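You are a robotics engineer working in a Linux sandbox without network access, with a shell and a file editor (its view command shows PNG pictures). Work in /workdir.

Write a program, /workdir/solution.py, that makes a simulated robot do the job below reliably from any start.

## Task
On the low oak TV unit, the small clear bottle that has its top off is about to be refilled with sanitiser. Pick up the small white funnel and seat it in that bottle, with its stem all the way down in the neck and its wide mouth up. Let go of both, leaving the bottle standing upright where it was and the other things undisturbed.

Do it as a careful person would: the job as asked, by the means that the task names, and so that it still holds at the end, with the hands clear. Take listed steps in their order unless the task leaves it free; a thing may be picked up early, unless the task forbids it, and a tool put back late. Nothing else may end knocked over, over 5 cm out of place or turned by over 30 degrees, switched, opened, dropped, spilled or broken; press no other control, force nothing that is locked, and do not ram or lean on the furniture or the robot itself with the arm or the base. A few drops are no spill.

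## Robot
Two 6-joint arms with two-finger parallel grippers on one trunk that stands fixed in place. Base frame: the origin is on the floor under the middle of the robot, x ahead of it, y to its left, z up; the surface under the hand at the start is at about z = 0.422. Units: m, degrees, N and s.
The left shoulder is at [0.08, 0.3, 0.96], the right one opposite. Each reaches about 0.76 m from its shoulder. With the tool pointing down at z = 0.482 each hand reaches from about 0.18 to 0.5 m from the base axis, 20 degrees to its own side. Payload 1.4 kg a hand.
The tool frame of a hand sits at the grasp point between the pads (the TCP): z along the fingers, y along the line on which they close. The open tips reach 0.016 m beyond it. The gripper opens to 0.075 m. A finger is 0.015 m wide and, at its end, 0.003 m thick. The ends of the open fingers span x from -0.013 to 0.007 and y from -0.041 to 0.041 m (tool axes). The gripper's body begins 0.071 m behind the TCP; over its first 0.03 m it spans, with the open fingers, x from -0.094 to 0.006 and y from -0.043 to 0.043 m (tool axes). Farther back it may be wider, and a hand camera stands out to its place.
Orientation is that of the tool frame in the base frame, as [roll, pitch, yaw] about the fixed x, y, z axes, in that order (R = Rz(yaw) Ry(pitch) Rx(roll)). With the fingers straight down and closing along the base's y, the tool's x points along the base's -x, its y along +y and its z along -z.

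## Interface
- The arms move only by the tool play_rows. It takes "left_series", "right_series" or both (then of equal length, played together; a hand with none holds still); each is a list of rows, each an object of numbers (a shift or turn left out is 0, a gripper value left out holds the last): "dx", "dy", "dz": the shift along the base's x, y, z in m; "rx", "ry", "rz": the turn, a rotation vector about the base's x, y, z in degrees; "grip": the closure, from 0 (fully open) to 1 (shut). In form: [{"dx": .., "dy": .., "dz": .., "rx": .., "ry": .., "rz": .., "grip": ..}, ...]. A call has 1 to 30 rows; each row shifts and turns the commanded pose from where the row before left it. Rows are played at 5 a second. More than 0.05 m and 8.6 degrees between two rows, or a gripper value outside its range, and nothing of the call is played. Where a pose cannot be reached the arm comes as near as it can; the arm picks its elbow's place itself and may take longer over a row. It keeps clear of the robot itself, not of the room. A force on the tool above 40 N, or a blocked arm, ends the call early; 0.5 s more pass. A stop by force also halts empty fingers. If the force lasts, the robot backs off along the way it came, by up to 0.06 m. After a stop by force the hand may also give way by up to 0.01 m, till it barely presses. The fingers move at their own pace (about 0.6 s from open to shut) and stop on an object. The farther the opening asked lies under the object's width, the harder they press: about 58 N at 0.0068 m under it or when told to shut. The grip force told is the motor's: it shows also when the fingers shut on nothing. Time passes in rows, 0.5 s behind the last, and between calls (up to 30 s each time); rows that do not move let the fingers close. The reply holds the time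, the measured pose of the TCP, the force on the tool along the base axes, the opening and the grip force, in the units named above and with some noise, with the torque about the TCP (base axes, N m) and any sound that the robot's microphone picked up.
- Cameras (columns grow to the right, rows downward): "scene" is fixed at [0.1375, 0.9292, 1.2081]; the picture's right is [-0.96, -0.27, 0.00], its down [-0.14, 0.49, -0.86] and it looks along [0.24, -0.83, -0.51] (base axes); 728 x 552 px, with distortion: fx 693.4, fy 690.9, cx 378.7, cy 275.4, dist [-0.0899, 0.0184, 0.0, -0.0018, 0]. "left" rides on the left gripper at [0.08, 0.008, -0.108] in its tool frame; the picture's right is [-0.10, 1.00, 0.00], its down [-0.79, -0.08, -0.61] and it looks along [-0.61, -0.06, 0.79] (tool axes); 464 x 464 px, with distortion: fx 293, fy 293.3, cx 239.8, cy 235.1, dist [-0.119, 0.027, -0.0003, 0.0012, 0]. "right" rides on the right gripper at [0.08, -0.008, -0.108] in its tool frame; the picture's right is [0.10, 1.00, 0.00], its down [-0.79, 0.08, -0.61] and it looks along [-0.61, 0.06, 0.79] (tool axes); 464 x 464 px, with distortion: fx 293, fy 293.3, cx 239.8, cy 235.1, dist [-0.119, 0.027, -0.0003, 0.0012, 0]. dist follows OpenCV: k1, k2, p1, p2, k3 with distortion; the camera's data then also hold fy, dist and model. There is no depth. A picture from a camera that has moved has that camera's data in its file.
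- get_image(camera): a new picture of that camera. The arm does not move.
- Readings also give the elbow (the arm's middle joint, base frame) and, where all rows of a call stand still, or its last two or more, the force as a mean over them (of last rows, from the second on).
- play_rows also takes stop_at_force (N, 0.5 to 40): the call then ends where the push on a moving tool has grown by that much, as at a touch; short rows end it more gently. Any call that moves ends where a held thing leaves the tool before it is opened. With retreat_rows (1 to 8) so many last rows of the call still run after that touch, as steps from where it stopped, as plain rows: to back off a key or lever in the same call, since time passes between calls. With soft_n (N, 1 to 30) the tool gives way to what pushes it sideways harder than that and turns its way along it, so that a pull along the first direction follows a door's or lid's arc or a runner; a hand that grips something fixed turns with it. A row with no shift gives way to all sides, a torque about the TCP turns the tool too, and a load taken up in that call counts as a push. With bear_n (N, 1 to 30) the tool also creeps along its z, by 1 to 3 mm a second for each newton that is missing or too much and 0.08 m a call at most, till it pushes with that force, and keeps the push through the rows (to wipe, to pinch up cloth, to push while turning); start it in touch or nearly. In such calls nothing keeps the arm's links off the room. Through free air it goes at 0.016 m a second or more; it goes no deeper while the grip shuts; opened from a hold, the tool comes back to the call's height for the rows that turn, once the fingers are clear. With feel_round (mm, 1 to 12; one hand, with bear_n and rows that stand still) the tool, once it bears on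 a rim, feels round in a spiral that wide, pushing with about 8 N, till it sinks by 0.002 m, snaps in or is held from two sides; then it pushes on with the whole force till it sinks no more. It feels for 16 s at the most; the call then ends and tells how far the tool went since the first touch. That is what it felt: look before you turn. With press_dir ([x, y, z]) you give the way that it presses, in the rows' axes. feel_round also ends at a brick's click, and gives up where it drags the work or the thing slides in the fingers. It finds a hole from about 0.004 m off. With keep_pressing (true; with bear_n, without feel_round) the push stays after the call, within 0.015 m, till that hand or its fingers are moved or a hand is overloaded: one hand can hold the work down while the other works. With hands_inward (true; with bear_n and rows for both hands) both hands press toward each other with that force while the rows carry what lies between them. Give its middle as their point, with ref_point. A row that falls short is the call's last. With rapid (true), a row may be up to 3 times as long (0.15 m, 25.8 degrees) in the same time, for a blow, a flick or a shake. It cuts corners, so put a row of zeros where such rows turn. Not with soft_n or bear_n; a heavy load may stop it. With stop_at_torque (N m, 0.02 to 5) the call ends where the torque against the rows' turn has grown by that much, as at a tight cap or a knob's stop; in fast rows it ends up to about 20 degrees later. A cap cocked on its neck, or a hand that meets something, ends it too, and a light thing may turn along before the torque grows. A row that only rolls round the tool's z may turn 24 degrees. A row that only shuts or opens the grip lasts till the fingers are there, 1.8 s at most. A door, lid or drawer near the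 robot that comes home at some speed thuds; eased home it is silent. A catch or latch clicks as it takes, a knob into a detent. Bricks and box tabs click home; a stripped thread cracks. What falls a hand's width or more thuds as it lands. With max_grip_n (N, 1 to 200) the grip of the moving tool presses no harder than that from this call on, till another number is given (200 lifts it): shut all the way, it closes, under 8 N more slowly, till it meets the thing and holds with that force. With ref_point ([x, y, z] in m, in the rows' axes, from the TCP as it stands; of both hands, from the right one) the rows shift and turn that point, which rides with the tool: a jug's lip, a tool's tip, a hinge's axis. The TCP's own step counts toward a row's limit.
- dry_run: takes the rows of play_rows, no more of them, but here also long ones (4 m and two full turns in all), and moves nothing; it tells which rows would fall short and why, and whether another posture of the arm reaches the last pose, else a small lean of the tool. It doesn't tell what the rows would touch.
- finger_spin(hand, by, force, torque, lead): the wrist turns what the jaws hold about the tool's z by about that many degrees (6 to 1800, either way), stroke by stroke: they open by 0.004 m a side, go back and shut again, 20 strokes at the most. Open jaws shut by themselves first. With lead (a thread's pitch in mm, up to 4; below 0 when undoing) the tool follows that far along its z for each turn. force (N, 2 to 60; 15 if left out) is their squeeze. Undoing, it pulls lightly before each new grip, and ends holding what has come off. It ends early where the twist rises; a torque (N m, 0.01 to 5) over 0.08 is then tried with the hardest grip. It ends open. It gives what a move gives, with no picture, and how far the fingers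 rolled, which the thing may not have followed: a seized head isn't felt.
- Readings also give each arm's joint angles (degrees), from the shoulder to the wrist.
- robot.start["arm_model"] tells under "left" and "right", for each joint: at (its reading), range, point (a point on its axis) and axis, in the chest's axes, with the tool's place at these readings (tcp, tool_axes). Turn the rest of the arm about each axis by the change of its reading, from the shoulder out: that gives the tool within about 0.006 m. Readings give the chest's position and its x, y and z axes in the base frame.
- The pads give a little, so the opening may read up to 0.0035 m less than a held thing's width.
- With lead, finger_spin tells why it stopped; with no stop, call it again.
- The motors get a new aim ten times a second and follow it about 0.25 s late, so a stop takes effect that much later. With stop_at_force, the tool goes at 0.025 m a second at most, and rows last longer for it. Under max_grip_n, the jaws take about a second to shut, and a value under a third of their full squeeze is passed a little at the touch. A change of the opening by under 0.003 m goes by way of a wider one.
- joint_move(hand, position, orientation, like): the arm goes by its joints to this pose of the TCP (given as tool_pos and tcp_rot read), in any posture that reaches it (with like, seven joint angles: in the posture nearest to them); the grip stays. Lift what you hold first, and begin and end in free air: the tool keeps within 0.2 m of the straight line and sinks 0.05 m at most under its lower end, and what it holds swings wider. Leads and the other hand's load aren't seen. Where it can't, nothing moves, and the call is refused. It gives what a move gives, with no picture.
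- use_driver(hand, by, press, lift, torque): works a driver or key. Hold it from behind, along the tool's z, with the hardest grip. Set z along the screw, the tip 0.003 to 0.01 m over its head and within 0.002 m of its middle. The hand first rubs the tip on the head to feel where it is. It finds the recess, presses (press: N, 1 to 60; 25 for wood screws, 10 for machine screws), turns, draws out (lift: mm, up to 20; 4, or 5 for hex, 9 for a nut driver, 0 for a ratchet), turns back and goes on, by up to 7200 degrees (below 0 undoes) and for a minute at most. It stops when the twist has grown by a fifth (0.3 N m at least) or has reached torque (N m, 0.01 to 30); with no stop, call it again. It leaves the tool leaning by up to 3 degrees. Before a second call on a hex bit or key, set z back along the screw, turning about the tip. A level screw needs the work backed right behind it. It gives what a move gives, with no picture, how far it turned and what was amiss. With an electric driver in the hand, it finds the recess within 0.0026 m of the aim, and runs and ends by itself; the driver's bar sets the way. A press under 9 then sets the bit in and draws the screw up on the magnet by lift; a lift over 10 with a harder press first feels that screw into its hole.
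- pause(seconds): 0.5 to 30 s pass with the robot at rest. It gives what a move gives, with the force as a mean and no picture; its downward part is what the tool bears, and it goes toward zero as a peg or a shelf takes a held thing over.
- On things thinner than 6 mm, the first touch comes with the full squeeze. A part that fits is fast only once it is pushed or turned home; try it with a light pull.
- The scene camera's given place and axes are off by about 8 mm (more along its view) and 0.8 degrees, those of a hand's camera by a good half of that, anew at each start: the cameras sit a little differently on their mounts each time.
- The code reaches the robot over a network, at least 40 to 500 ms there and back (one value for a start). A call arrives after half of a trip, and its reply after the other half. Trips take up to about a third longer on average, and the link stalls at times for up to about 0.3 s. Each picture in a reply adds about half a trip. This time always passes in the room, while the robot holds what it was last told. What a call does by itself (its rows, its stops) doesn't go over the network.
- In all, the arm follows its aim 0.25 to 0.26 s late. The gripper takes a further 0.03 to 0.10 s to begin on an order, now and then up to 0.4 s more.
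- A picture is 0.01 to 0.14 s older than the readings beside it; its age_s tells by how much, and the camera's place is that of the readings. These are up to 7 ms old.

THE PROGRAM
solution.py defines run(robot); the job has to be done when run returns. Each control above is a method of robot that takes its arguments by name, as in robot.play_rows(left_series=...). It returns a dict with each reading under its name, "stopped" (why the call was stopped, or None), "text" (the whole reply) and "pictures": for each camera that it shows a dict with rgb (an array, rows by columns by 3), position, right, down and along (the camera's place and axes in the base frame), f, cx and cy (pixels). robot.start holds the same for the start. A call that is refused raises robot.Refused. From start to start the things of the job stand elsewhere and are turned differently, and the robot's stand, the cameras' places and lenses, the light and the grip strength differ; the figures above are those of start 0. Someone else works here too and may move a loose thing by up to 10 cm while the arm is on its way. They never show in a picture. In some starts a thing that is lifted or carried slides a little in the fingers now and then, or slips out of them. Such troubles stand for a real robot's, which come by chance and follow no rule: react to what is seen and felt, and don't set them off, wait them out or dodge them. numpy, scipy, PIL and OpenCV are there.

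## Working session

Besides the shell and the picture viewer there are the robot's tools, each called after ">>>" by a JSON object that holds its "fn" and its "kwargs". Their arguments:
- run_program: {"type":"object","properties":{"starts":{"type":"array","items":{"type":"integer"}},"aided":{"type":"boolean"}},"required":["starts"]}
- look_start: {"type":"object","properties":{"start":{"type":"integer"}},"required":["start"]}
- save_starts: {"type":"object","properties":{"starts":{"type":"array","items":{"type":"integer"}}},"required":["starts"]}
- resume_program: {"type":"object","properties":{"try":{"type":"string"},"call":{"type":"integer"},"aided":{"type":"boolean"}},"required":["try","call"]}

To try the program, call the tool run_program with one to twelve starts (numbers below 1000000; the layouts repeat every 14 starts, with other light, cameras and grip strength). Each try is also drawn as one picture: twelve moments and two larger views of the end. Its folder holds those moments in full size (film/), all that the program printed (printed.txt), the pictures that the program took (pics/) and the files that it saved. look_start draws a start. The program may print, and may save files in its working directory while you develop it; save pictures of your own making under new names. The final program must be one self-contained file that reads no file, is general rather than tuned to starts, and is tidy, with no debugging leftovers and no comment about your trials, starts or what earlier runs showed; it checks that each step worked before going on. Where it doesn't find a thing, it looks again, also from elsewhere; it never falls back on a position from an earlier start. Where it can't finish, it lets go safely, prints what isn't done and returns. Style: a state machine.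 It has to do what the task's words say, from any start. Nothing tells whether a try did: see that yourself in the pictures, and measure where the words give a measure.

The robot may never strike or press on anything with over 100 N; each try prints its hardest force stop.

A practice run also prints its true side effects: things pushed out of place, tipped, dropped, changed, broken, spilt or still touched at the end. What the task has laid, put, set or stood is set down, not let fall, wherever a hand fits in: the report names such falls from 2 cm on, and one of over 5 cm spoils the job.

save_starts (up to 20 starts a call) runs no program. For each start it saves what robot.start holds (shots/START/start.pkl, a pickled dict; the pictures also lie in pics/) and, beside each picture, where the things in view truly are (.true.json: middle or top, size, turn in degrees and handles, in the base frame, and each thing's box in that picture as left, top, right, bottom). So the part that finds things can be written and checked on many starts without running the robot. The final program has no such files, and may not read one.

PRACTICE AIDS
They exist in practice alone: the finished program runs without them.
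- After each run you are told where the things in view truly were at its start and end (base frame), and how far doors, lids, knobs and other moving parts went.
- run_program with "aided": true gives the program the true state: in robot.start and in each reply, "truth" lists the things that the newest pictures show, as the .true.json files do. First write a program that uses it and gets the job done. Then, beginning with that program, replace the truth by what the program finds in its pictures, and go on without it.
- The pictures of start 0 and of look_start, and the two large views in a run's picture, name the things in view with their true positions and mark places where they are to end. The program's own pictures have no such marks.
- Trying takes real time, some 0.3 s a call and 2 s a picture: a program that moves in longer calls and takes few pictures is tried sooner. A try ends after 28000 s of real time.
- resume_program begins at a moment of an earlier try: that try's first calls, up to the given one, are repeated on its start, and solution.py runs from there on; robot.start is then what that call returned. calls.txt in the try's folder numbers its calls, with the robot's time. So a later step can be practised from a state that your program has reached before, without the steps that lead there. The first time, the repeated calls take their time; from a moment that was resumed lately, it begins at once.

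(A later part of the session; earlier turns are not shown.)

```bash
cd /workdir; cat src/b_vision.py src/c_scan.py
```

```text
# ---------------------------------------------------------------- pictures

def sample(image, pixels):
    """The image's values at the given places, interpolated."""
    flat = pixels.reshape(-1, 2)
    padded = np.zeros((len(flat) // 1024 * 1024 + 1024, 2), np.float32)
    padded[:len(flat)] = flat
    values = cv2.remap(image, padded.reshape(-1, 1024, 2), None, cv2.INTER_LINEAR,
                       borderMode=cv2.BORDER_REPLICATE)
    values = values.reshape((-1,) + image.shape[2:])[:len(flat)]
    return values.reshape(pixels.shape[:-1] + image.shape[2:])


class View:
    """A picture with its camera, and the channels that the searches work on."""

    def __init__(self, picture):
        self.pos = np.array(picture["position"], float)
        u, _, vt = np.linalg.svd(np.column_stack([picture[k] for k in ("right", "down", "along")]))
        self.axes = u @ vt
        self.focal = np.array([picture["f"], picture.get("fy", picture["f"])], float)
        self.centre = np.array([picture["cx"], picture["cy"]], float)
        self.dist = np.array(picture.get("dist", np.zeros(5)), float)

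        self.rgb = cv2.GaussianBlur(np.asarray(picture["rgb"], np.float32), (0, 0), 0.6)
        red, green, blue = cv2.split(cv2.GaussianBlur(self.rgb, (0, 0), 1.0) + 1.0)
        brown = (red > 1.2 * green) & (blue < 0.55 * red) & (red > 15)
        share = float(np.median(blue[brown] / red[brown])) if brown.sum() > 500 else 0.2
        self.wood_red = float(np.median(red[brown])) if brown.sum() > 500 else 100.0
        # Oak in any shade is near zero in this channel; white and clear plastic stand out.
        self.pale = self.rgb[..., 2] - share * self.rgb[..., 0]
        self.paleness = (blue / red - share) / (1 - share)
        self.wood = ((self.paleness < 0.22) & (red > 1.05 * green) & (red > 10)).astype(np.float32)
        whitish = (self.paleness > 0.6) & (red > 0.5 * self.wood_red)
        oak = np.median(self.rgb[brown], axis=0) if brown.sum() > 500 else np.array([100.0, 70.0, 20.0])
        white = np.median(self.rgb[whitish], axis=0) if whitish.sum() > 500 else np.array([100.0, 100.0, 90.0])
        # Pink is what no mix of oak and white gives.
        self.pink = (self.rgb @ unit(np.cross(oak, white)) / (length(self.rgb) + 30)).astype(np.float32)
        grey = self.rgb.mean(axis=2, keepdims=True)
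        self.colour = 0.4 * grey + 2 * (self.rgb - grey)  # hue counts for more than shading
        self.free = np.zeros_like(self.wood)  # where the picture shows the room
        self.free[2:-2, 2:-2] = 1

    def project(self, points):
        local = (points - self.pos) @ self.axes
        flat = np.clip(local[..., :2] / np.maximum(local[..., 2:], 1e-3), -2, 2)
        x, y = flat[..., 0], flat[..., 1]
        r2 = x * x + y * y
        k1, k2, p1, p2, k3 = self.dist
        bounded = np.minimum(r2, 2.0)
        gain = 1 + bounded * (k1 + bounded * (k2 + bounded * k3))
        u = x * gain + 2 * p1 * x * y + p2 * (r2 + 2 * x * x)
        v = y * gain + p1 * (r2 + 2 * y * y) + 2 * p2 * x * y
        return np.stack([u, v], -1) * self.focal + self.centre

    def at(self, image, points):
        return sample(image, self.project(points))

    def shows(self, points):
        return self.at(self.free, points) > 0.99

    def pixel_size(self, point):
        return length(point - self.pos) / self.focal[0]

    def blank(self, points):
        """Mark the part of the picture that a convex body covers."""
        hull = cv2.convexHull(np.round(self.project(points)).astype(np.int32))
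        cv2.fillConvexPoly(self.free, hull, 0)


# ---------------------------------------------------------------- shapes

class Shape:
    """A body of revolution: radius and height in mm, from its foot up to its mouth at zero.

    Each ring is (radius, height, kind, arc): a bright "line" or a "step" that is bright on
    its outside, on the "near" or "far" half of the body or "all" round it.
    """

    def __init__(self, profile, rings=()):
        self.profile = np.array(profile, float) / 1000
        self.rings = [(r / 1000, z / 1000, kind, arc) for r, z, kind, arc in rings]
        self.height = -self.profile[0, 1]

    def covers(self, pose, eye, points, margin=0.0):
        """Whether the lines of sight to the points pass through the body."""
        sight = unit(points - eye)
        nearest = dot(pose.pos - pose.axis * self.height / 2 - eye, sight)
        steps = nearest[:, None] + np.linspace(-0.6, 0.6, 90) * self.height
        offset = eye + sight[:, None] * steps[..., None] - pose.pos
        z = offset @ pose.axis
        radius = np.interp(z, self.profile[:, 1], self.profile[:, 0] + margin, left=0, right=0)
        return (dot(offset, offset) - z * z < radius * radius - 1e-12).any(axis=1)

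    def _contour(self, reach, rise, step):
        """Rows of (radius, height, angle, tangent's r and z, normal's r and z) on the contour."""
        chain = np.vstack([[0, self.profile[0, 1]], self.profile, [0, 0]])
        sides = np.diff(chain, axis=0)
        normals = unit(sides[:, ::-1] * [1, -1])
        rows = []
        for i, (r, z) in enumerate(self.profile):
            angles = self._angles(r, step)
            faces = [n[0] * (reach * np.cos(angles) - r) + n[1] * (rise - z) for n in normals[i:i + 2]]
            between = unit(normals[i] + normals[i + 1])
            rows += [(r, z, a, 0, 0, *between) for a in angles[faces[0] * faces[1] < 0]]
        for start, side, normal in zip(self.profile[:-1], sides[1:], normals[1:]):
            for r, z in along_lines([start, start + side], max(1, round(length(side) / step)))[0]:
                cosine = (r - normal[1] * (rise - z) / normal[0]) / max(reach, 1e-6)
                if abs(cosine) < 1:
                    rows += [(r, z, sign * np.arccos(cosine), *side, *normal) for sign in (1, -1)]
        return rows

    @staticmethod
    def _angles(radius, step):
        count = max(10, int(2 * np.pi * radius / step))
        return (np.arange(count) + 0.5) * 2 * np.pi / count

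    def edges(self, pose, eye, step):
        """Points on the edges seen from the eye, the way to each one's dark side, and its kind."""
        frame = frame_along(pose.axis)
        local = (eye - pose.pos) @ frame
        rows = self._contour(np.hypot(local[0], local[1]), local[2], step)
        kinds = ["outline"] * len(rows)
        for r, z, kind, arc in self.rings:
            angles = self._angles(r, step)
            keep = {"all": angles >= 0, "near": np.cos(angles) > 0.3, "far": np.cos(angles) < -0.3}[arc]
            rows += [(r, z, a, 0, 0, -1, 0) for a in angles[keep]]
            kinds += [kind] * int(keep.sum())
        r, z, angle, tangent_r, tangent_z, normal_r, normal_z = np.array(rows).T[..., None]
        radial = bearing(angle[:, 0] + np.arctan2(local[1], local[0])) @ frame.T
        points = pose.pos + radial * r + pose.axis * z
        tangents = np.where(tangent_z == 0, np.cross(pose.axis, radial),
                            radial * tangent_r + pose.axis * tangent_z)
        outward = unit(np.cross(tangents, points - eye))
        outward *= np.sign(dot(outward, radial * normal_r + pose.axis * normal_z))[:, None]
        kinds = np.array(kinds)
        keep = (kinds != "outline") | ~self.covers(pose, eye, points + 0.0004 * outward)
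        if not 0.1 < local[2] / length(local) < 0.7 or step > 0.002:
            keep &= kinds != "step"  # too near another edge to be told from it
        return points[keep], outward[keep], kinds[keep]


FUNNEL = Shape([(4.25, -47.8), (4.9, -27.3), (22.85, -5), (24.15, 0)], [(23.05, 0.6, "step", "near")])
BOTTLE = Shape([(14.75, -90.6), (15.55, -88.6), (15.7, -23.75), (15.25, -19.85), (10.65, -12.15), (9.25, 0)],
               [(9.7, -11.95, "line", "all"), (13.25, -90.55, "line", "far")])

WIDE_SEARCH, NARROW_SEARCH = (6, 4, 3, 2, 1.5, 1.5), (2, 1.5, 1, 1, 1.5)  # pixels to an edge, in each round of a fit


def strengths(view, points, outward, kinds, offsets):
    """How plainly each edge shows at each offset (in pixels), and the pixels to a metre there."""
    pixels = view.project(points)
    across = (view.project(points + 1e-4 * outward) - pixels) / 1e-4
    scale, across = length(across), unit(across)
    # Bright things look a little larger than they are, and the shapes are drawn so; dark ones look smaller.
    inside, outside = (sample(view.rgb, pixels + k * across).mean(axis=1) + 1 for k in (-2.5, 2.5))
    shrunk = 0.35 * (1 - np.tanh(2 * np.log(inside / outside))) * (kinds == "outline")
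    places = pixels[:, None] + across[:, None] * (offsets - shrunk[:, None])[..., None]
    half = np.where(kinds == "line", np.maximum(1.5, 0.0013 * scale), 0.7)[:, None, None] * across[:, None]
    inner, middle, outer = (sample(view.pale, places + k * half) for k in (-1, 0, 1))
    step = inner - outer
    against_other = sample(view.wood, pixels + 4 * across)[:, None] < 0.5
    contrast = length(sample(view.colour, places - half) - sample(view.colour, places + half))
    step = np.where((kinds == "outline")[:, None] & against_other, contrast, step)
    return np.where((kinds == "line")[:, None], middle - (inner + outer) / 2, step), scale


def peaks(strength, offsets, reach):
    """Offset and height of the best peak in each row, near ones preferred."""
    inner = strength[:, 1:-1]
    is_peak = (inner >= strength[:, :-2]) & (inner >= strength[:, 2:])
    best = np.argmax(inner * is_peak * np.exp(-0.5 * (offsets[1:-1] / reach) ** 2), axis=1)
    row = np.arange(len(best))
    a, b, c = (strength[row, best + k] for k in range(3))
    fine = np.clip(0.5 * (a - c) / np.minimum(a - 2 * b + c, -1e-6), -1, 1) * (offsets[1] - offsets[0])
    return offsets[best + 1] + fine, np.maximum(b, 0) * is_peak[row, best]


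def robust_solve(jacobian, misses, weights, spread, prior, prior_sd):
    """Least squares that discounts misses beyond the spread and is drawn toward a prior."""
    x = np.zeros(jacobian.shape[1])
    stiffness = (0.5 / np.asarray(prior_sd)) ** 2
    for widening in (3, 2, 1, 1, 1):
        w = weights / (1 + ((misses - jacobian @ x) / (spread * widening)) ** 2)
        x = np.linalg.solve(jacobian.T @ (jacobian * w[:, None]) + np.diag(stiffness),
                            jacobian.T @ (w * misses) + stiffness * prior)
    return x


def fit(view, shape, guess, shift_sd=0.02, tilt_sd=5.0, hidden_by=None, reaches=WIDE_SEARCH):
    """Refine a pose on the picture's edges. Gives it with the share of edges that agree."""
    pose = guess
    step = max(0.0012, 1.5 * view.pixel_size(guess.pos))
    for reach in reaches:
        points, outward, kinds = shape.edges(pose, view.pos, step)
        keep = view.shows(points)
        if hidden_by is not None:
            keep &= ~FUNNEL.covers(hidden_by, view.pos, points, margin=0.0015)
        if keep.mean() < 0.3:
            return guess, 0.0
        points, outward, kinds = points[keep], outward[keep], kinds[keep]
        offsets = np.arange(-reach - 0.5, reach + 0.51, 0.5)
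        strength, scale = strengths(view, points, outward, kinds, offsets)
        misses, heights = peaks(strength, offsets, reach)
        weights = np.clip(heights / max(np.median(heights), 4.0), 0, 1) ** 2
        tilt_axes = frame_along(pose.axis)[:, :2]
        jacobian = np.column_stack([outward, np.cross(points - pose.pos, outward) @ tilt_axes]) * scale[:, None]
        prior = np.r_[guess.pos - pose.pos, turn_onto(pose.axis, guess.axis) @ tilt_axes]
        x = robust_solve(jacobian, misses, weights, reach / 4, prior, [shift_sd] * 3 + [np.radians(tilt_sd)] * 2)
        pose = Pose(pose.pos + x[:3], turn(tilt_axes @ x[3:]) @ pose.axis)
    agree = (np.abs(misses - jacobian @ x) < 0.8) & (heights > 3)
    return pose, float(agree.mean())


def match(view, shape, pose, shifts, on_wood=True, hidden_by=None):
    """How well the shape fits the picture at each shift from the pose, from 0 to 1."""
    pixel = view.pixel_size(pose.pos)
    points, outward, kinds = shape.edges(pose, view.pos, max(0.003, 2.5 * pixel))
    half = outward * max(0.0016, 1.5 * pixel)
    places = points + shifts[:, None]
    seen = view.shows(places)
    if hidden_by is not None:
        seen &= ~FUNNEL.covers(hidden_by, view.pos, points, margin=0.002)
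    inner, middle, outer = (view.at(view.pale, places + k * half) for k in (-1, 0, 1))
    step = inner - outer if on_wood else np.abs(inner - outer)
    strength = np.where(kinds == "line", 2 * middle - inner - outer, step)
    clear = np.tanh(strength / (4 + 0.5 * np.abs(np.minimum(inner, outer)) * on_wood + 0.1 * view.wood_red))
    weights = np.where(kinds == "outline", 1.0, 0.4) * seen
    return dot(clear, weights) / np.maximum(weights.sum(axis=1), 0.6 * np.sum(kinds == "outline"))


# ---------------------------------------------------------------- finding things

LYING = np.arctan2(FUNNEL_RADIUS - FUNNEL.profile[0, 0], FUNNEL_HEIGHT)  # slope of a lying funnel's axis
STANDING = Pose(UP * (TABLE_Z + FUNNEL_HEIGHT), UP)
UPSIDE_DOWN = Pose(UP * TABLE_Z, -UP)
BOTTLE_STANDING = Pose(UP * (TABLE_Z + BOTTLE_HEIGHT), UP)


def lying(angle):
    return Pose(UP * (TABLE_Z + FUNNEL_RADIUS * np.cos(LYING)),
                bearing(angle) * np.cos(LYING) + UP * np.sin(LYING))


def scan(view, shape, stances, area=TABLE_AREA, least=0.55, on_wood=True):
    """The places on the table where the shape may be in one of the stances, best first."""
    step = max(0.002, 1.6 * view.pixel_size(np.r_[np.mean(area, axis=0), TABLE_Z]))
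    places = lattice(*(np.arange(lo, hi, step) for lo, hi in zip(*area)), [0.0])
    ring = bearing(np.arange(8) * np.pi / 4) * 0.04
    found = []
    for stance in stances:
        middles = places + stance.pos - stance.axis * shape.height / 4
        likely = view.shows(middles) & (view.at(view.wood, middles) < 0.5)
        if on_wood:
            likely[likely] = view.at(view.wood, at_height(middles[likely], TABLE_Z + 0.01)[:, None] + ring).mean(1) > 0.3
        kept = places[likely]
        _, tiles = np.unique(np.floor(kept[:, :2] / (12 * step)) @ [1000, 1], return_inverse=True)
        for tile in range(tiles.max(initial=-1) + 1):
            group = kept[tiles == tile]
            middle = group.mean(axis=0)
            scores = match(view, shape, Pose(stance.pos + middle, stance.axis), group - middle, on_wood)
            if scores.max() > least:
                found.append((scores.max(), Pose(stance.pos + group[scores.argmax()], stance.axis)))
    best = []
    for score, pose in sorted(found, key=lambda f: -f[0]):
        if all(length((pose.pos - other.pos) * LEVEL) > 0.028 for _, other in best):
            best.append((score, pose))
    return best


def cap_pinkness(view, bottle):
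    """How pink it is where a cap on this bottle would be; None if that place is hidden."""
    cap = bottle.pos + lattice([-0.004, 0, 0.004], [-0.004, 0, 0.004], [-0.008, -0.003, 0.002])
    if view.shows(cap).mean() < 0.6:
        return None
    return float(np.median(view.at(view.pink, cap[view.shows(cap)])))


def scan_pump(view):
    """The likeliest place of the tall pump bottle: a clear body on the oak under a black top."""
    places = lattice(*(np.arange(lo, hi, 0.004) for lo, hi in zip(*TABLE_AREA)), [TABLE_Z])
    brightness = view.rgb.max(axis=2) / view.wood_red
    black = ((brightness < 0.6) & (view.wood < 0.5)).astype(np.float32)
    clear = ((view.pale > 0.12 * view.wood_red) & (view.wood < 0.5)).astype(np.float32)
    places = places[view.shows(places + UP * 0.2) & (view.at(black, places + UP * 0.2) > 0.5)]

    def share(image, radius, heights):
        offsets = (bearing(np.arange(8) * np.pi / 4) * radius + UP * np.array(heights)[:, None, None]).reshape(-1, 3)
        points = places[:, None] + offsets
        seen = view.shows(points)
        return dot(view.at(image, points), seen) / np.maximum(seen.sum(axis=1), len(offsets) / 2)

    scores = (share(black, 0.011, [0.195, 0.205]) * share(black, 0.003, [0.22, 0.235])
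              * share(clear, 0.018, [0.01, 0.04, 0.07, 0.1, 0.13]) * (1 - share(black, 0.03, [0.19]))
              * np.minimum(1, 2 * share(view.wood, 0.06, [0.0])))
    if scores.max(initial=0) < 0.3:
        return []
    return [(scores.max(), Pose(places[scores > 0.9 * scores.max()].mean(axis=0), UP))]


def find_wall(views):
    """The table's far edge as (direction away from the robot, distance), or None."""
    places = lattice(np.arange(0.1, 1.0, 0.005), np.arange(-0.6, 0.5, 0.005), [TABLE_Z])
    seen = sum(view.shows(places).astype(float) for view in views)
    wood = sum(view.at(view.wood * view.free, places) for view in views) / np.maximum(seen, 1)
    places, wood = places[seen > 0], wood[seen > 0]
    best = (30, None)
    for away in bearing(np.radians(np.arange(-100, 100, 1.5))):
        distance = places @ away
        band = np.maximum(distance / 0.005, 0).astype(int)
        total, count = (np.convolve(np.bincount(band, w, 300), np.ones(4) / 4, "valid") for w in (wood, 0 * wood + 1))
        share = total / np.maximum(count, 1)
        drop = (share[:-5] - share[5:]) * np.minimum(count[:-5], count[5:])
        drop[:40] = 0
        if drop.max() > best[0]:
            best = (drop.max(), (away, (drop.argmax() + 4.5) * 0.005))
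    return best[1]
```

```bash
cd /workdir; sed -n '/== carry/,$p' runs/025_start46/trace.txt | grep -v follow | cut -c1-170
```

```text
== carry call 34 t=84 left [582.2 187.8 495.4] gap 46.4 held [-2.9 0.2 4.3]<yaw 180 tilt 138>
  #36 track F 0.84 [433.5 -9.1 617.4][-0.3 0.1] d[-0.2 -0.1 -0.1]  TF[437, 3, 587] t1 TB[453, -35] t0
  #36 find_near B 0.97 [448.5 -42.5 520.6][-1.3 -1.5] d[4.5 -5.5 7.6]  TF[437, 3, 587] t1 TB[453, -35] t0
  #36 track B 0.97 [448.5 -42.5 520.6][-1.3 -1.5] d[-0.0 0.0 0.0]  TF[437, 3, 587] t1 TB[453, -35] t0
== align call 36 t=90 left [431.6 -4.4 618.7] gap 46.4 held [-2.9 -0.0 4.4]<yaw 180 tilt 138>
  #38 track F 0.84 [445.7 -43.8 597.7][0.1 0.0] d[0.0 -0.2 -0.0]  TF[451, -30, 568] t1 TB[453, -35] t0
  #38 track B 0.96 [446.0 -47.2 520.5][0.3 -0.1] d[-0.4 -2.2 -0.8]  TF[451, -30, 568] t1 TB[453, -35] t0
  neck depth -29.7 miss [-0.4 3.4 29.7] tilt 0.2
  #40 track F 0.79 [442.9 -45.2 579.3][0.6 -0.3] d[-0.0 0.1 0.0]  TF[448, -31, 549] t1 TB[453, -35] t0
  #40 track B 0.97 [446.1 -47.3 520.4][0.3 0.0] d[0.1 -0.1 -0.0]  TF[448, -31, 549] t1 TB[453, -35] t0
  neck depth -11.3 miss [-3.7 2.4 11.3] tilt 0.4
== enter call 40 t=95 left [441.0 -40.4 580.6] gap 46.4 held [-3.0 -0.0 4.5]<yaw 180 tilt 138>
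  enter miss [10.9 -0.4] height 11.3
  #42 track F 0.81 [450.4 -49.5 572.9][0.3 -0.2] d[0.0 -0.1 -0.0]  TF[455, -36, 543] t1 TB[453, -35] t0
  #42 track B 0.98 [446.9 -46.9 520.4][0.4 0.1] d[0.8 0.5 -0.0]  TF[455, -36, 543] t1 TB[453, -35] t0
  neck depth -5.0 miss [3.2 -2.5 5.0] tilt 0.2
  enter miss [0.5 -0.0] height 5.0
  #44 track F 0.83 [450.4 -49.5 571.8][0.3 -0.2] d[-0.0 -0.2 -0.0]  TF[455, -36, 542] t1 TB[453, -35] t0
  #44 track B 0.98 [446.9 -46.6 520.5][0.4 0.1] d[-0.1 0.4 0.1]  TF[455, -36, 542] t1 TB[453, -35] t0
  neck depth -4.0 miss [3.2 -2.6 4.0] tilt 0.3
  enter miss [-0.3 -0.1] height 4.0
  #46 track F 0.86 [446.8 -47.2 566.9][0.8 -0.4] d[-0.0 0.4 0.1]  TF[452, -33, 537] t1 TB[453, -35] t0
  #46 track B 0.97 [446.5 -47.2 520.3][0.4 0.2] d[-0.5 -0.5 -0.1]  TF[452, -33, 537] t1 TB[453, -35] t0
  neck depth 1.0 miss [-0.3 0.2 0.0] tilt 0.7
  enter miss [-0.2 -0.0] height -1.0
  #48 track F 0.88 [447.0 -47.5 566.6][1.0 -0.6] d[0.1 0.1 0.0]  TF[452, -33, 536] t2 TB[453, -35] t0
  #48 track B 0.97 [446.9 -47.7 520.3][0.6 0.0] d[0.4 -0.6 -0.1]  TF[452, -33, 536] t2 TB[453, -35] t0
  neck depth 1.4 miss [-0.6 0.5 0.0] tilt 0.8
  enter miss [-0.1 0.0] height -1.4
  #50 track F 0.89 [447.2 -47.4 566.1][1.0 -1.1] d[-0.1 0.1 0.0]  TF[452, -33, 536] t2 TB[453, -35] t0
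  #50 track B 0.97 [447.0 -47.3 519.9][0.6 0.1] d[0.3 0.2 -0.5]  TF[452, -33, 536] t2 TB[453, -35] t0
  neck depth 1.3 miss [-0.6 0.7 0.0] tilt 1.2
  enter miss [0.0 0.2] height -1.3
  #52 track F 0.92 [447.4 -48.8 565.9][2.2 -3.0] d[0.0 0.0 0.1]  TF[452, -34, 536] t4 TB[453, -35] t0
  #52 track B 0.97 [446.3 -47.1 519.8][0.5 0.4] d[-0.7 0.1 -0.1]  TF[452, -34, 536] t4 TB[453, -35] t0
  neck depth 1.2 miss [-0.7 0.9 -0.0] tilt 3.8
  enter miss [0.3 0.3] height -1.2
  #54 track F 0.80 [439.5 -35.3 562.4][5.0 -5.5] d[-3.3 9.2 4.2]  TF[444, -25, 530] t17 TB[447, -27] t12
  #54 track B 0.90 [436.1 -31.5 520.5][-6.3 9.9] d[-10.2 15.7 0.7]  TF[444, -25, 530] t17 TB[447, -27] t12
  neck depth -0.3 miss [-3.4 7.8 -1.5] tilt 19.2
  range error -1.7
== withdraw call 54 t=115 left [440.8 -40.0 559.4] gap 46.3 held [1.7 0.6 -5.4]<yaw 178 tilt 132>
  #56 track F 0.82 [437.2 -32.4 566.3][5.8 -6.6] d[0.2 -0.4 -0.1]  TF[440, -22, 533] t18 TB[445, -25] t15
  #56 track B 0.93 [434.3 -27.2 520.8][-8.1 12.3] d[-14.4 27.1 2.0]  TF[440, -22, 533] t18 TB[445, -25] t15
  neck depth -0.2 miss [-2.4 1.6 -0.5] tilt 23.8
== align call 56 t=118 left [438.3 -36.7 563.4] gap 46.3 held [1.5 0.6 -5.1]<yaw 178 tilt 131>
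== recover call 56 t=118 left [438.3 -36.7 563.4] gap 46.3 held [1.5 0.6 -5.1]<yaw 178 tilt 131>
== choose call 59 t=125 left [430.0 -17.6 650.1] gap 46.3 held [1.5 0.6 -5.1]<yaw 178 tilt 131>
  cost total 3.6 rest 0.0
  plan ('left', 'A', '[1.5 0.6 -5.1]', '[-75.2 2.3 -65.9]', 49, '[430.7 -21.7 545.4][-8.1 12.3]')
== carry call 59 t=125 left [430.0 -17.6 650.1] gap 46.3 held [1.5 0.6 -5.1]<yaw 178 tilt 131>
  #61 track F 0.92 [443.7 17.4 618.6][-8.3 11.7] d[-0.0 -0.0 0.1]  TF[446, 15, 594] t12 TB[453, -35] t0
  #61 find_near B 0.81 [455.1 -38.6 511.5][-4.0 -4.2] d[20.7 -11.4 -9.2]  TF[446, 15, 594] t12 TB[453, -35] t0
  #61 track B 0.82 [455.1 -38.6 511.6][-4.0 -4.3] d[0.0 -0.0 0.0]  TF[446, 15, 594] t12 TB[453, -35] t0
== align call 61 t=129 left [441.1 13.2 616.7] gap 46.3 held [1.3 0.6 -5.1]<yaw 178 tilt 131>
== recover call 61 t=129 left [441.1 13.2 616.7] gap 46.3 held [1.3 0.6 -5.1]<yaw 178 tilt 131>
== choose call 64 t=136 left [449.2 43.4 697.9] gap 46.3 held [1.3 0.6 -5.1]<yaw 178 tilt 131>
  cost total 1.2 rest 0.0
  plan ('left', 'A', '[1.3 0.6 -5.1]', '[-75.6 2.8 -65.4]', 49, '[447.9 -46.3 540.5][-0.0 0.0]')
== carry call 64 t=136 left [449.2 43.4 697.9] gap 46.3 held [1.3 0.6 -5.1]<yaw 178 tilt 131>
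  #66 track F 0.88 [437.2 -10.1 615.3][-0.5 0.6] d[-0.3 0.5 -0.1]  TF[443, -2, 584] t14 TB[453, -35] t0
  #66 find_near B 0.95 [448.7 -52.8 523.1][-0.5 5.1] d[0.8 -6.5 8.1]  TF[443, -2, 584] t14 TB[453, -35] t0
  #66 track B 0.95 [448.7 -52.8 523.1][-0.5 5.1] d[-0.0 0.0 0.0]  TF[443, -2, 584] t14 TB[453, -35] t0
== align call 66 t=141 left [438.1 -15.3 613.1] gap 46.3 held [1.8 0.4 -5.4]<yaw 179 tilt 131>
  #68 track F 0.85 [447.8 -43.8 597.6][0.1 -0.1] d[0.1 0.2 0.2]  TF[454, -37, 564] t9 TB[453, -35] t0
  #68 track B 0.98 [446.9 -46.7 520.9][0.1 -0.7] d[-0.9 -2.0 0.9]  TF[454, -37, 564] t9 TB[453, -35] t0
  neck depth -29.1 miss [0.8 3.0 29.2] tilt 0.6
  #70 track F 0.87 [446.1 -45.3 580.6][0.6 -0.2] d[0.1 -0.2 -0.2]  TF[452, -38, 547] t10 TB[453, -35] t0
  #70 track B 0.94 [447.2 -47.2 520.7][0.3 -0.8] d[0.3 -0.5 -0.2]  TF[452, -38, 547] t10 TB[453, -35] t0
  neck depth -12.3 miss [-1.6 2.0 12.3] tilt 0.7
== enter call 70 t=146 left [446.7 -50.6 578.3] gap 46.3 held [1.8 0.7 -5.4]<yaw 178 tilt 132>
  enter miss [10.1 0.7] height 12.3
  #72 track F 0.88 [452.4 -50.5 574.6][0.7 0.0] d[0.1 0.0 0.0]  TF[459, -43, 542] t10 TB[453, -35] t0
  #72 track B 0.91 [447.0 -47.4 520.5][0.3 -1.0] d[-0.2 -0.2 -0.3]  TF[459, -43, 542] t10 TB[453, -35] t0
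  neck depth -6.6 miss [4.8 -3.2 6.6] tilt 1.1
  enter miss [0.1 0.2] height 6.6
  #74 track F 0.90 [450.0 -50.3 570.4][0.9 0.4] d[0.1 -0.7 -0.3]  TF[456, -42, 538] t10 TB[453, -35] t0
  #74 track B 0.92 [446.8 -47.7 520.5][0.3 -0.9] d[-0.2 -0.4 -0.1]  TF[456, -42, 538] t10 TB[453, -35] t0
  neck depth -2.4 miss [2.4 -3.1 2.3] tilt 1.5
  enter miss [-1.1 -1.1] height 2.4
  #76 track F 0.92 [449.9 -50.4 570.4][1.1 0.5] d[0.1 -0.1 -0.1]  TF[456, -42, 537] t10 TB[453, -35] t0
  #76 track B 0.92 [447.2 -47.7 520.8][0.3 -0.9] d[0.5 -0.1 0.2]  TF[456, -42, 537] t10 TB[453, -35] t0
  neck depth -2.2 miss [1.8 -3.1 2.1] tilt 1.6
  enter miss [-0.9 -1.5] height 2.2
  #78 track F 0.87 [449.7 -50.1 570.2][0.9 0.1] d[0.0 -0.0 0.0]  TF[455, -41, 537] t10 TB[453, -35] t0
  #78 track B 0.92 [447.3 -47.6 521.2][0.1 -0.7] d[0.1 0.0 0.4]  TF[455, -41, 537] t10 TB[453, -35] t0
  neck depth -1.6 miss [1.7 -2.4 1.5] tilt 1.1
  enter miss [-0.8 -1.0] height 1.6
  #80 track F 0.89 [449.8 -49.9 570.3][0.9 0.1] d[0.0 0.1 -0.0]  TF[455, -41, 537] t10 TB[453, -35] t0
  #80 track B 0.92 [447.4 -47.5 521.3][0.1 -0.8] d[0.1 0.2 0.1]  TF[455, -41, 537] t10 TB[453, -35] t0
  neck depth -1.6 miss [1.6 -2.4 1.6] tilt 1.2
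  enter miss [-0.8 -1.0] height 1.6
  #82 track F 0.88 [449.0 -48.8 570.3][1.3 -0.3] d[-0.1 0.2 0.1]  TF[454, -40, 537] t11 TB[453, -35] t0
  #82 track B 0.95 [447.9 -47.2 521.6][0.2 -0.4] d[0.4 0.4 0.4]  TF[454, -40, 537] t11 TB[453, -35] t0
  neck depth -1.3 miss [0.0 -1.2 1.3] tilt 1.1
  enter miss [0.5 -1.0] height 1.3
  #84 track F 0.90 [446.7 -45.5 566.6][1.8 -0.6] d[0.1 -0.3 -0.2]  TF[452, -37, 534] t12 TB[452, -35] t1
  #84 track B 0.94 [446.4 -45.3 520.8][-0.4 0.7] d[-1.5 2.1 -0.7]  TF[452, -37, 534] t12 TB[452, -35] t1
  neck depth 1.3 miss [-1.3 1.0 -0.0] tilt 2.5
  enter miss [0.6 0.1] height -1.3
  #86 track F 0.88 [446.5 -45.7 566.4][1.6 -0.6] d[-0.1 0.1 0.0]  TF[452, -37, 534] t11 TB[452, -35] t1
  #86 track B 0.93 [446.4 -45.5 520.5][-0.3 0.6] d[-0.2 0.6 0.1]  TF[452, -37, 534] t11 TB[452, -35] t1
  neck depth 1.5 miss [-1.3 0.6 -0.0] tilt 2.2
  enter miss [0.2 -0.3] height -1.5
  #88 track F 0.87 [445.0 -46.2 563.1][1.5 0.3] d[0.2 -1.3 -0.5]  TF[450, -36, 532] t12 TB[451, -34] t2
  #88 track B 0.92 [444.6 -44.2 520.6][-1.3 1.5] d[-1.9 1.6 0.2]  TF[450, -36, 532] t12 TB[451, -34] t2
  neck depth 4.7 miss [-0.9 -1.4 0.0] tilt 3.0
== insert call 88 t=162 left [445.2 -49.2 561.6] gap 46.3 held [1.0 0.6 -3.2]<yaw 178 tilt 134>
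  #90 track F 0.80 [450.1 -53.2 551.6][3.8 -11.4] d[1.5 -7.0 -1.6]  TF[453, -38, 521] t12 TB[453, -35] t0
  #90 track B 0.93 [448.1 -44.9 520.7][0.1 0.3] d[3.4 0.1 0.4]  TF[453, -38, 521] t12 TB[453, -35] t0
  neck depth 15.5 miss [-0.1 -2.1 -0.3] tilt 12.3
  #92 track F 0.81 [450.6 -56.4 546.9][3.2 -11.1] d[0.0 -0.6 -0.1]  TF[455, -39, 517] t11 TB[453, -36] t2
  #92 track B 0.90 [448.4 -49.3 520.8][1.1 -1.3] d[0.3 -4.5 0.1]  TF[455, -39, 517] t11 TB[453, -36] t2
  neck depth 21.1 miss [1.2 -3.9 -0.4] tilt 10.0
== check call 96 t=181 left [437.6 -17.8 617.5] gap 74.9 held None
  #97 find_near B 0.97 [449.8 -42.7 520.8][-0.1 -0.1] d[1.8 4.6 -0.6]  TF[453, -35, 515] t4 TB[453, -35] t0
  #97 track B 0.97 [449.7 -42.6 520.9][-0.1 -0.1] d[-0.0 0.0 0.0]  TF[453, -35, 515] t4 TB[453, -35] t0
  #97 track F 0.80 [450.1 -44.3 545.9][0.8 -3.6] d[0.3 -1.6 -0.5]  TF[453, -35, 515] t4 TB[453, -35] t0
  check funnel [450.1 -44.3 545.9][0.8 -3.6] bottle [449.7 -42.6 520.9][-0.1 -0.1]
== finish call 97 t=181 left [437.6 -17.7 617.4] gap 74.9 held None
cpu 69
```

>>> {"fn": "run_program", "kwargs": {"starts": [56,57,58,59,60,61,62,63,64,65], "aided": true}}

```text
start 56: the program ran to its end; ended at 137 s after 58 calls; force stops 0; side effects: none; picture: runs/026_start56/film.png
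truly, at the start (base frame, m): small funnel middle [0.536, 0.137, 0.445], turned -7.0 degrees; small white-topped spray bottle middle [0.486, -0.017, 0.467], turned -60.0 degrees; large black pump head middle [0.409, -0.158, 0.654], slid to -0.0 (shut 0.0, open 0.014); large black pump top middle [0.405, -0.163, 0.531], turned 165.0 degrees; large black-topped pump bottle middle [0.405, -0.163, 0.52], turned 165.0 degrees; small pink pump middle [0.565, -0.005, 0.533], slid to -0.0 (shut 0.0, open 0.006); pink pump top middle [0.561, -0.001, 0.474], turned -41.0 degrees; pink spray button middle [0.623, 0.057, 0.533], slid to -0.0 (shut 0.0, open 0.005); clear spray cover middle [0.623, 0.057, 0.529], turned -35.0 degrees; small pink-topped lotion bottle middle [0.561, -0.001, 0.467], turned -41.0 degrees; pink spray top middle [0.623, 0.057, 0.475], turned -35.0 degrees; small pink-topped spray bottle middle [0.623, 0.057, 0.467], turned -35.0 degrees
truly, at the end (base frame, m): small funnel middle [0.486, -0.017, 0.515], turned 11.0 degrees; small white-topped spray bottle middle [0.486, -0.017, 0.467], turned -60.0 degrees; large black pump head middle [0.409, -0.158, 0.654], slid to -0.0 (shut 0.0, open 0.014); large black pump top middle [0.405, -0.163, 0.531], turned 165.0 degrees; large black-topped pump bottle middle [0.405, -0.163, 0.52], turned 165.0 degrees
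truly, parts that move: large black pump head slides from 0 (shut) to 14 (open) mm: -0 at the start, -0 to -0 on the way, -0 at the end; small pink pump slides from 0 (shut) to 6 (open) mm: -0 at the start, -0 to -0 on the way, -0 at the end; pink spray button slides from 0 (shut) to 5 (open) mm: -0 at the start, -0 to -0 on the way, -0 at the end; white spray button slides from 0 (shut) to 5 (open) mm: -0 at the start, -0 to -0 on the way, -0 at the end
Done: the funnel is seated in the bottle.

start 57: the program ran to its end; ended at 222 s after 83 calls; force stops 0; side effects: none; picture: runs/026_start57/film.png
truly, at the start (base frame, m): small funnel middle [0.474, 0.052, 0.445], turned 33.0 degrees; small white-topped spray bottle middle [0.354, -0.067, 0.467], turned 18.0 degrees; large black pump head middle [0.409, -0.158, 0.654], slid to -0.0 (shut 0.0, open 0.014); large black pump top middle [0.405, -0.163, 0.531], turned 165.0 degrees; large black-topped pump bottle middle [0.405, -0.163, 0.52], turned 165.0 degrees; small pink pump middle [0.565, -0.005, 0.533], slid to -0.0 (shut 0.0, open 0.006); pink spray button middle [0.623, 0.057, 0.533], slid to -0.0 (shut 0.0, open 0.005); pink pump top middle [0.561, -0.001, 0.474], turned -41.0 degrees; clear spray cover middle [0.623, 0.057, 0.529], turned -35.0 degrees; pink spray top middle [0.623, 0.057, 0.475], turned -35.0 degrees; small pink-topped lotion bottle middle [0.561, -0.001, 0.467], turned -41.0 degrees; small pink-topped spray bottle middle [0.623, 0.057, 0.467], turned -35.0 degrees
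truly, at the end (base frame, m): small funnel middle [0.354, -0.067, 0.515], turned -46.0 degrees; small white-topped spray bottle middle [0.354, -0.067, 0.467], turned 17.0 degrees; large black pump head middle [0.409, -0.158, 0.654], slid to -0.0 (shut 0.0, open 0.014); large black pump top middle [0.405, -0.163, 0.531], turned 165.0 degrees; large black-topped pump bottle middle [0.405, -0.163, 0.52], turned 165.0 degrees
truly, parts that move: large black pump head slides from 0 (shut) to 14 (open) mm: -0 at the start, -0 to -0 on the way, -0 at the end; small pink pump slides from 0 (shut) to 6 (open) mm: -0 at the start, -0 to -0 on the way, -0 at the end; pink spray button slides from 0 (shut) to 5 (open) mm: -0 at the start, -0 to -0 on the way, -0 at the end; white spray button slides from 0 (shut) to 5 (open) mm: -0 at the start, -0 to -0 on the way, -0 at the end
Done: the funnel is seated in the bottle.

start 58: the program ran to its end; ended at 422 s after 162 calls; force stops 0; side effects: none; picture: runs/026_start58/film.png
truly, at the start (base frame, m): small funnel middle [0.53, 0.112, 0.445], turned 147.0 degrees; small white-topped spray bottle middle [0.621, -0.085, 0.467], turned 98.0 degrees; large black pump head middle [0.409, -0.158, 0.654], slid to -0.0 (shut 0.0, open 0.014); large black pump top middle [0.405, -0.163, 0.531], turned 165.0 degrees; large black-topped pump bottle middle [0.405, -0.163, 0.52], turned 165.0 degrees; small pink pump middle [0.565, -0.005, 0.533], slid to -0.0 (shut 0.0, open 0.006); pink spray button middle [0.623, 0.057, 0.533], slid to -0.0 (shut 0.0, open 0.005); clear spray cover middle [0.623, 0.057, 0.529], turned -35.0 degrees; pink pump top middle [0.561, -0.001, 0.474], turned -41.0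 degrees; pink spray top middle [0.623, 0.057, 0.475], turned -35.0 degrees; small pink-topped lotion bottle middle [0.561, -0.001, 0.467], turned -41.0 degrees; small pink-topped spray bottle middle [0.623, 0.057, 0.467], turned -35.0 degrees; white spray button middle [0.725, 0.092, 0.432], slid to -0.0 (shut 0.0, open 0.005); clear spray cover middle [0.728, 0.089, 0.432], turned -135.0 degrees; white spray top middle [0.766, 0.05, 0.436], turned -135.0 degrees
truly, at the end (base frame, m): small funnel middle [0.621, -0.085, 0.515], turned 156.0 degrees; small white-topped spray bottle middle [0.621, -0.085, 0.467], turned 98.0 degrees; large black pump head middle [0.409, -0.158, 0.654], slid to -0.0 (shut 0.0, open 0.014); large black pump top middle [0.405, -0.163, 0.531], turned 165.0 degrees; large black-topped pump bottle middle [0.405, -0.163, 0.52], turned 165.0 degrees
truly, parts that move: large black pump head slides from 0 (shut) to 14 (open) mm: -0 at the start, -0 to -0 on the way, -0 at the end; small pink pump slides from 0 (shut) to 6 (open) mm: -0 at the start, -0 to -0 on the way, -0 at the end; pink spray button slides from 0 (shut) to 5 (open) mm: -0 at the start, -0 to -0 on the way, -0 at the end; white spray button slides from 0 (shut) to 5 (open) mm: -0 at the start, -0 to -0 on the way, -0 at the end
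Done: the funnel is seated in the bottle.

start 59: the program ran to its end; ended at 151 s after 72 calls; force stops 0; side effects: none; picture: runs/026_start59/film.png
truly, at the start (base frame, m): small funnel middle [0.511, -0.025, 0.445], turned -47.0 degrees; small white-topped spray bottle middle [0.435, 0.063, 0.467], turned -90.0 degrees; large black pump head middle [0.409, -0.158, 0.654], slid to -0.0 (shut 0.0, open 0.014); large black pump top middle [0.405, -0.163, 0.531], turned 165.0 degrees; large black-topped pump bottle middle [0.405, -0.163, 0.52], turned 165.0 degrees; small pink pump middle [0.565, -0.005, 0.533], slid to -0.0 (shut 0.0, open 0.006); pink pump top middle [0.561, -0.001, 0.474], turned -41.0 degrees; pink spray button middle [0.623, 0.057, 0.533], slid to -0.0 (shut 0.0, open 0.005); clear spray cover middle [0.623, 0.057, 0.529], turned -35.0 degrees; pink spray top middle [0.623, 0.057, 0.475], turned -35.0 degrees; small pink-topped lotion bottle middle [0.561, -0.001, 0.467], turned -41.0 degrees; small pink-topped spray bottle middle [0.623, 0.057, 0.467], turned -35.0 degrees
truly, at the end (base frame, m): small funnel middle [0.435, 0.063, 0.515], turned 10.0 degrees; small white-topped spray bottle middle [0.435, 0.063, 0.467], turned -90.0 degrees; large black pump head middle [0.409, -0.158, 0.654], slid to -0.0 (shut 0.0, open 0.014); large black pump top middle [0.405, -0.163, 0.531], turned 165.0 degrees; large black-topped pump bottle middle [0.405, -0.163, 0.52], turned 165.0 degrees
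truly, parts that move: large black pump head slides from 0 (shut) to 14 (open) mm: -0 at the start, -0 to -0 on the way, -0 at the end; small pink pump slides from 0 (shut) to 6 (open) mm: -0 at the start, -0 to -0 on the way, -0 at the end; pink spray button slides from 0 (shut) to 5 (open) mm: -0 at the start, -0 to -0 on the way, -0 at the end; white spray button slides from 0 (shut) to 5 (open) mm: -0 at the start, -0 to -0 on the way, -0 at the end
Done: the funnel is seated in the bottle.

start 60: the program ran to its end; ended at 120 s after 56 calls; force stops 0; side effects: none; picture: runs/026_start60/film.png
truly, at the start (base frame, m): small funnel middle [0.589, 0.19, 0.445], turned -132.0 degrees; small white-topped spray bottle middle [0.453, -0.035, 0.467], turned -133.0 degrees; large black pump head middle [0.409, -0.158, 0.654], slid to -0.0 (shut 0.0, open 0.014); large black pump top middle [0.405, -0.163, 0.531], turned 165.0 degrees; large black-topped pump bottle middle [0.405, -0.163, 0.52], turned 165.0 degrees; small pink pump middle [0.565, -0.005, 0.533], slid to -0.0 (shut 0.0, open 0.006); pink pump top middle [0.561, -0.001, 0.474], turned -41.0 degrees; small pink-topped lotion bottle middle [0.561, -0.001, 0.467], turned -41.0 degrees; pink spray button middle [0.623, 0.057, 0.533], slid to -0.0 (shut 0.0, open 0.005); clear spray cover middle [0.623, 0.057, 0.529], turned -35.0 degrees; pink spray top middle [0.623, 0.057, 0.475], turned -35.0 degrees; small pink-topped spray bottle middle [0.623, 0.057, 0.467], turned -35.0 degrees
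truly, at the end (base frame, m): small funnel middle [0.452, -0.035, 0.515], turned -172.0 degrees; small white-topped spray bottle middle [0.453, -0.035, 0.467], turned -133.0 degrees; large black pump head middle [0.409, -0.158, 0.654], slid to -0.0 (shut 0.0, open 0.014); large black pump top middle [0.405, -0.163, 0.531], turned 165.0 degrees; large black-topped pump bottle middle [0.405, -0.163, 0.52], turned 165.0 degrees
truly, parts that move: large black pump head slides from 0 (shut) to 14 (open) mm: -0 at the start, -0 to -0 on the way, -0 at the end; small pink pump slides from 0 (shut) to 6 (open) mm: -0 at the start, -0 to -0 on the way, -0 at the end; pink spray button slides from 0 (shut) to 5 (open) mm: -0 at the start, -0 to -0 on the way, -0 at the end; white spray button slides from 0 (shut) to 5 (open) mm: -0 at the start, -0 to -0 on the way, -0 at the end
Done: the funnel is seated in the bottle.

start 61: the program ran to its end; ended at 132 s after 62 calls; force stops 0; side effects: none; picture: runs/026_start61/film.png
truly, at the start (base frame, m): small funnel middle [0.444, 0.035, 0.445], turned 91.0 degrees; small white-topped spray bottle middle [0.541, -0.094, 0.467], turned 49.0 degrees; large black pump head middle [0.373, -0.193, 0.654], slid to -0.0 (shut 0.0, open 0.014); large black pump top middle [0.37, -0.199, 0.531], turned 165.0 degrees; large black-topped pump bottle middle [0.37, -0.199, 0.52], turned 165.0 degrees; small pink pump middle [0.529, -0.04, 0.533], slid to -0.0 (shut 0.0, open 0.006); pink spray button middle [0.587, 0.022, 0.533], slid to -0.0 (shut 0.0, open 0.005); clear spray cover middle [0.587, 0.022, 0.529], turned -35.0 degrees; pink pump top middle [0.525, -0.037, 0.474], turned -41.0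 degrees; pink spray top middle [0.587, 0.022, 0.475], turned -35.0 degrees; small pink-topped lotion bottle middle [0.525, -0.037, 0.467], turned -41.0 degrees; small pink-topped spray bottle middle [0.587, 0.022, 0.467], turned -35.0 degrees
truly, at the end (base frame, m): small funnel middle [0.541, -0.094, 0.515], turned 150.0 degrees; small white-topped spray bottle middle [0.541, -0.094, 0.467], turned 49.0 degrees; large black pump head middle [0.373, -0.193, 0.654], slid to -0.0 (shut 0.0, open 0.014); large black pump top middle [0.37, -0.199, 0.531], turned 165.0 degrees; large black-topped pump bottle middle [0.37, -0.199, 0.52], turned 165.0 degrees; small pink pump middle [0.529, -0.04, 0.533], slid to -0.0 (shut 0.0, open 0.006)
truly, parts that move: large black pump head slides from 0 (shut) to 14 (open) mm: -0 at the start, -0 to -0 on the way, -0 at the end; small pink pump slides from 0 (shut) to 6 (open) mm: -0 at the start, -0 to -0 on the way, -0 at the end; pink spray button slides from 0 (shut) to 5 (open) mm: -0 at the start, -0 to -0 on the way, -0 at the end; white spray button slides from 0 (shut) to 5 (open) mm: -0 at the start, -0 to -0 on the way, -0 at the end
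Done: the funnel is seated in the bottle.

start 62: the program ran to its end; ended at 135 s after 56 calls; force stops 0; side effects: none; picture: runs/026_start62/film.png
truly, at the start (base frame, m): small funnel middle [0.473, 0.064, 0.445], turned 59.0 degrees; small white-topped spray bottle middle [0.414, -0.107, 0.467], turned -81.0 degrees; large black pump head middle [0.373, -0.193, 0.654], slid to -0.0 (shut 0.0, open 0.014); large black pump top middle [0.37, -0.199, 0.531], turned 165.0 degrees; large black-topped pump bottle middle [0.37, -0.199, 0.52], turned 165.0 degrees; small pink pump middle [0.529, -0.04, 0.533], slid to -0.0 (shut 0.0, open 0.006); pink spray button middle [0.587, 0.022, 0.533], slid to -0.0 (shut 0.0, open 0.005); clear spray cover middle [0.587, 0.022, 0.529], turned -35.0 degrees; pink pump top middle [0.525, -0.037, 0.474], turned -41.0 degrees; pink spray top middle [0.587, 0.022, 0.475], turned -35.0 degrees; small pink-topped lotion bottle middle [0.525, -0.037, 0.467], turned -41.0 degrees; small pink-topped spray bottle middle [0.587, 0.022, 0.467], turned -35.0 degrees
truly, at the end (base frame, m): small funnel middle [0.414, -0.106, 0.515], turned -7.0 degrees; small white-topped spray bottle middle [0.414, -0.107, 0.467], turned -81.0 degrees; large black pump head middle [0.373, -0.193, 0.654], slid to -0.0 (shut 0.0, open 0.014); large black pump top middle [0.37, -0.199, 0.531], turned 165.0 degrees; large black-topped pump bottle middle [0.37, -0.199, 0.52], turned 165.0 degrees; small pink pump middle [0.529, -0.04, 0.533], slid to -0.0 (shut 0.0, open 0.006)
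truly, parts that move: large black pump head slides from 0 (shut) to 14 (open) mm: -0 at the start, -0 to -0 on the way, -0 at the end; small pink pump slides from 0 (shut) to 6 (open) mm: -0 at the start, -0 to -0 on the way, -0 at the end; pink spray button slides from 0 (shut) to 5 (open) mm: -0 at the start, -0 to -0 on the way, -0 at the end; white spray button slides from 0 (shut) to 5 (open) mm: -0 at the start, -0 to -0 on the way, -0 at the end
Done: the funnel is seated in the bottle.

start 63: the program ran to its end; ended at 137 s after 61 calls; force stops 0; side effects: none; picture: runs/026_start63/film.png
truly, at the start (base frame, m): small funnel middle [0.602, 0.188, 0.445], turned -130.0 degrees; small white-topped spray bottle middle [0.499, 0.015, 0.467], turned -10.0 degrees; large black pump head middle [0.409, -0.158, 0.654], slid to -0.0 (shut 0.0, open 0.014); large black pump top middle [0.405, -0.163, 0.531], turned 165.0 degrees; large black-topped pump bottle middle [0.405, -0.163, 0.52], turned 165.0 degrees; small pink pump middle [0.565, -0.005, 0.533], slid to -0.0 (shut 0.0, open 0.006); pink pump top middle [0.561, -0.001, 0.474], turned -41.0 degrees; pink spray button middle [0.623, 0.057, 0.533], slid to -0.0 (shut 0.0, open 0.005); clear spray cover middle [0.623, 0.057, 0.529], turned -35.0 degrees; small pink-topped lotion bottle middle [0.561, -0.001, 0.467], turned -41.0 degrees; pink spray top middle [0.623, 0.057, 0.475], turned -35.0 degrees; small pink-topped spray bottle middle [0.623, 0.057, 0.467], turned -35.0 degrees
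truly, at the end (base frame, m): small funnel middle [0.499, 0.015, 0.515], turned -135.0 degrees; small white-topped spray bottle middle [0.499, 0.015, 0.467], turned -10.0 degrees; large black pump head middle [0.409, -0.158, 0.654], slid to -0.0 (shut 0.0, open 0.014); large black pump top middle [0.405, -0.163, 0.531], turned 165.0 degrees; large black-topped pump bottle middle [0.405, -0.163, 0.52], turned 165.0 degrees
truly, parts that move: large black pump head slides from 0 (shut) to 14 (open) mm: -0 at the start, -0 to -0 on the way, -0 at the end; small pink pump slides from 0 (shut) to 6 (open) mm: -0 at the start, -0 to -0 on the way, -0 at the end; pink spray button slides from 0 (shut) to 5 (open) mm: -0 at the start, -0 to -0 on the way, -0 at the end; white spray button slides from 0 (shut) to 5 (open) mm: -0 at the start, -0 to -0 on the way, -0 at the end
Done: the funnel is seated in the bottle.

start 64: the program ran to its end; ended at 142 s after 80 calls; force stops 0; side effects: none; picture: runs/026_start64/film.png
truly, at the start (base frame, m): small funnel middle [0.423, -0.023, 0.445], turned -144.0 degrees; small white-topped spray bottle middle [0.557, -0.091, 0.467], turned -59.0 degrees; large black pump head middle [0.373, -0.193, 0.654], slid to -0.0 (shut 0.0, open 0.014); large black pump top middle [0.37, -0.199, 0.531], turned 165.0 degrees; large black-topped pump bottle middle [0.37, -0.199, 0.52], turned 165.0 degrees; small pink pump middle [0.529, -0.04, 0.533], slid to -0.0 (shut 0.0, open 0.006); pink spray button middle [0.587, 0.022, 0.533], slid to -0.0 (shut 0.0, open 0.005); clear spray cover middle [0.587, 0.022, 0.529], turned -35.0 degrees; pink pump top middle [0.525, -0.037, 0.474], turned -41.0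 degrees; pink spray top middle [0.587, 0.022, 0.475], turned -35.0 degrees; small pink-topped lotion bottle middle [0.525, -0.037, 0.467], turned -41.0 degrees; small pink-topped spray bottle middle [0.587, 0.022, 0.467], turned -35.0 degrees
truly, at the end (base frame, m): small funnel middle [0.557, -0.091, 0.515], turned -85.0 degrees; small white-topped spray bottle middle [0.557, -0.091, 0.467], turned -58.0 degrees; large black pump head middle [0.373, -0.193, 0.654], slid to -0.0 (shut 0.0, open 0.014); large black pump top middle [0.37, -0.199, 0.531], turned 165.0 degrees; large black-topped pump bottle middle [0.37, -0.199, 0.52], turned 165.0 degrees; small pink pump middle [0.529, -0.04, 0.533], slid to -0.0 (shut 0.0, open 0.006)
truly, parts that move: large black pump head slides from 0 (shut) to 14 (open) mm: -0 at the start, -0 to -0 on the way, -0 at the end; small pink pump slides from 0 (shut) to 6 (open) mm: -0 at the start, -0 to -0 on the way, -0 at the end; pink spray button slides from 0 (shut) to 5 (open) mm: -0 at the start, -0 to -0 on the way, -0 at the end; white spray button slides from 0 (shut) to 5 (open) mm: -0 at the start, -0 to -0 on the way, -0 at the end
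Done: the funnel is seated in the bottle.

start 65: the program ran to its end; ended at 317 s after 128 calls; force stops 0; side effects: none; picture: runs/026_start65/film.png
truly, at the start (base frame, m): small funnel middle [0.56, 0.16, 0.445], turned -67.0 degrees; small white-topped spray bottle middle [0.477, 0.087, 0.467], turned 123.0 degrees; large black pump head middle [0.444, -0.123, 0.654], slid to -0.0 (shut 0.0, open 0.014); large black pump top middle [0.441, -0.128, 0.531], turned 165.0 degrees; large black-topped pump bottle middle [0.441, -0.128, 0.52], turned 165.0 degrees; small pink pump middle [0.6, 0.031, 0.533], slid to -0.0 (shut 0.0, open 0.006); pink pump top middle [0.596, 0.034, 0.474], turned -41.0 degrees
truly, at the end (base frame, m): small funnel middle [0.477, 0.087, 0.515], turned -95.0 degrees; small white-topped spray bottle middle [0.477, 0.087, 0.467], turned 123.0 degrees; large black pump head middle [0.444, -0.123, 0.654], slid to -0.0 (shut 0.0, open 0.014); large black pump top middle [0.441, -0.128, 0.531], turned 165.0 degrees; large black-topped pump bottle middle [0.441, -0.128, 0.52], turned 165.0 degrees
truly, parts that move: large black pump head slides from 0 (shut) to 14 (open) mm: -0 at the start, -0 to -0 on the way, -0 at the end; small pink pump slides from 0 (shut) to 6 (open) mm: -0 at the start, -0 to -0 on the way, -0 at the end; pink spray button slides from 0 (shut) to 5 (open) mm: -0 at the start, -0 to -0 on the way, -0 at the end; white spray button slides from 0 (shut) to 5 (open) mm: -0 at the start, -0 to -0 on the way, -0 at the end
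Done: the funnel is seated in the bottle.
```

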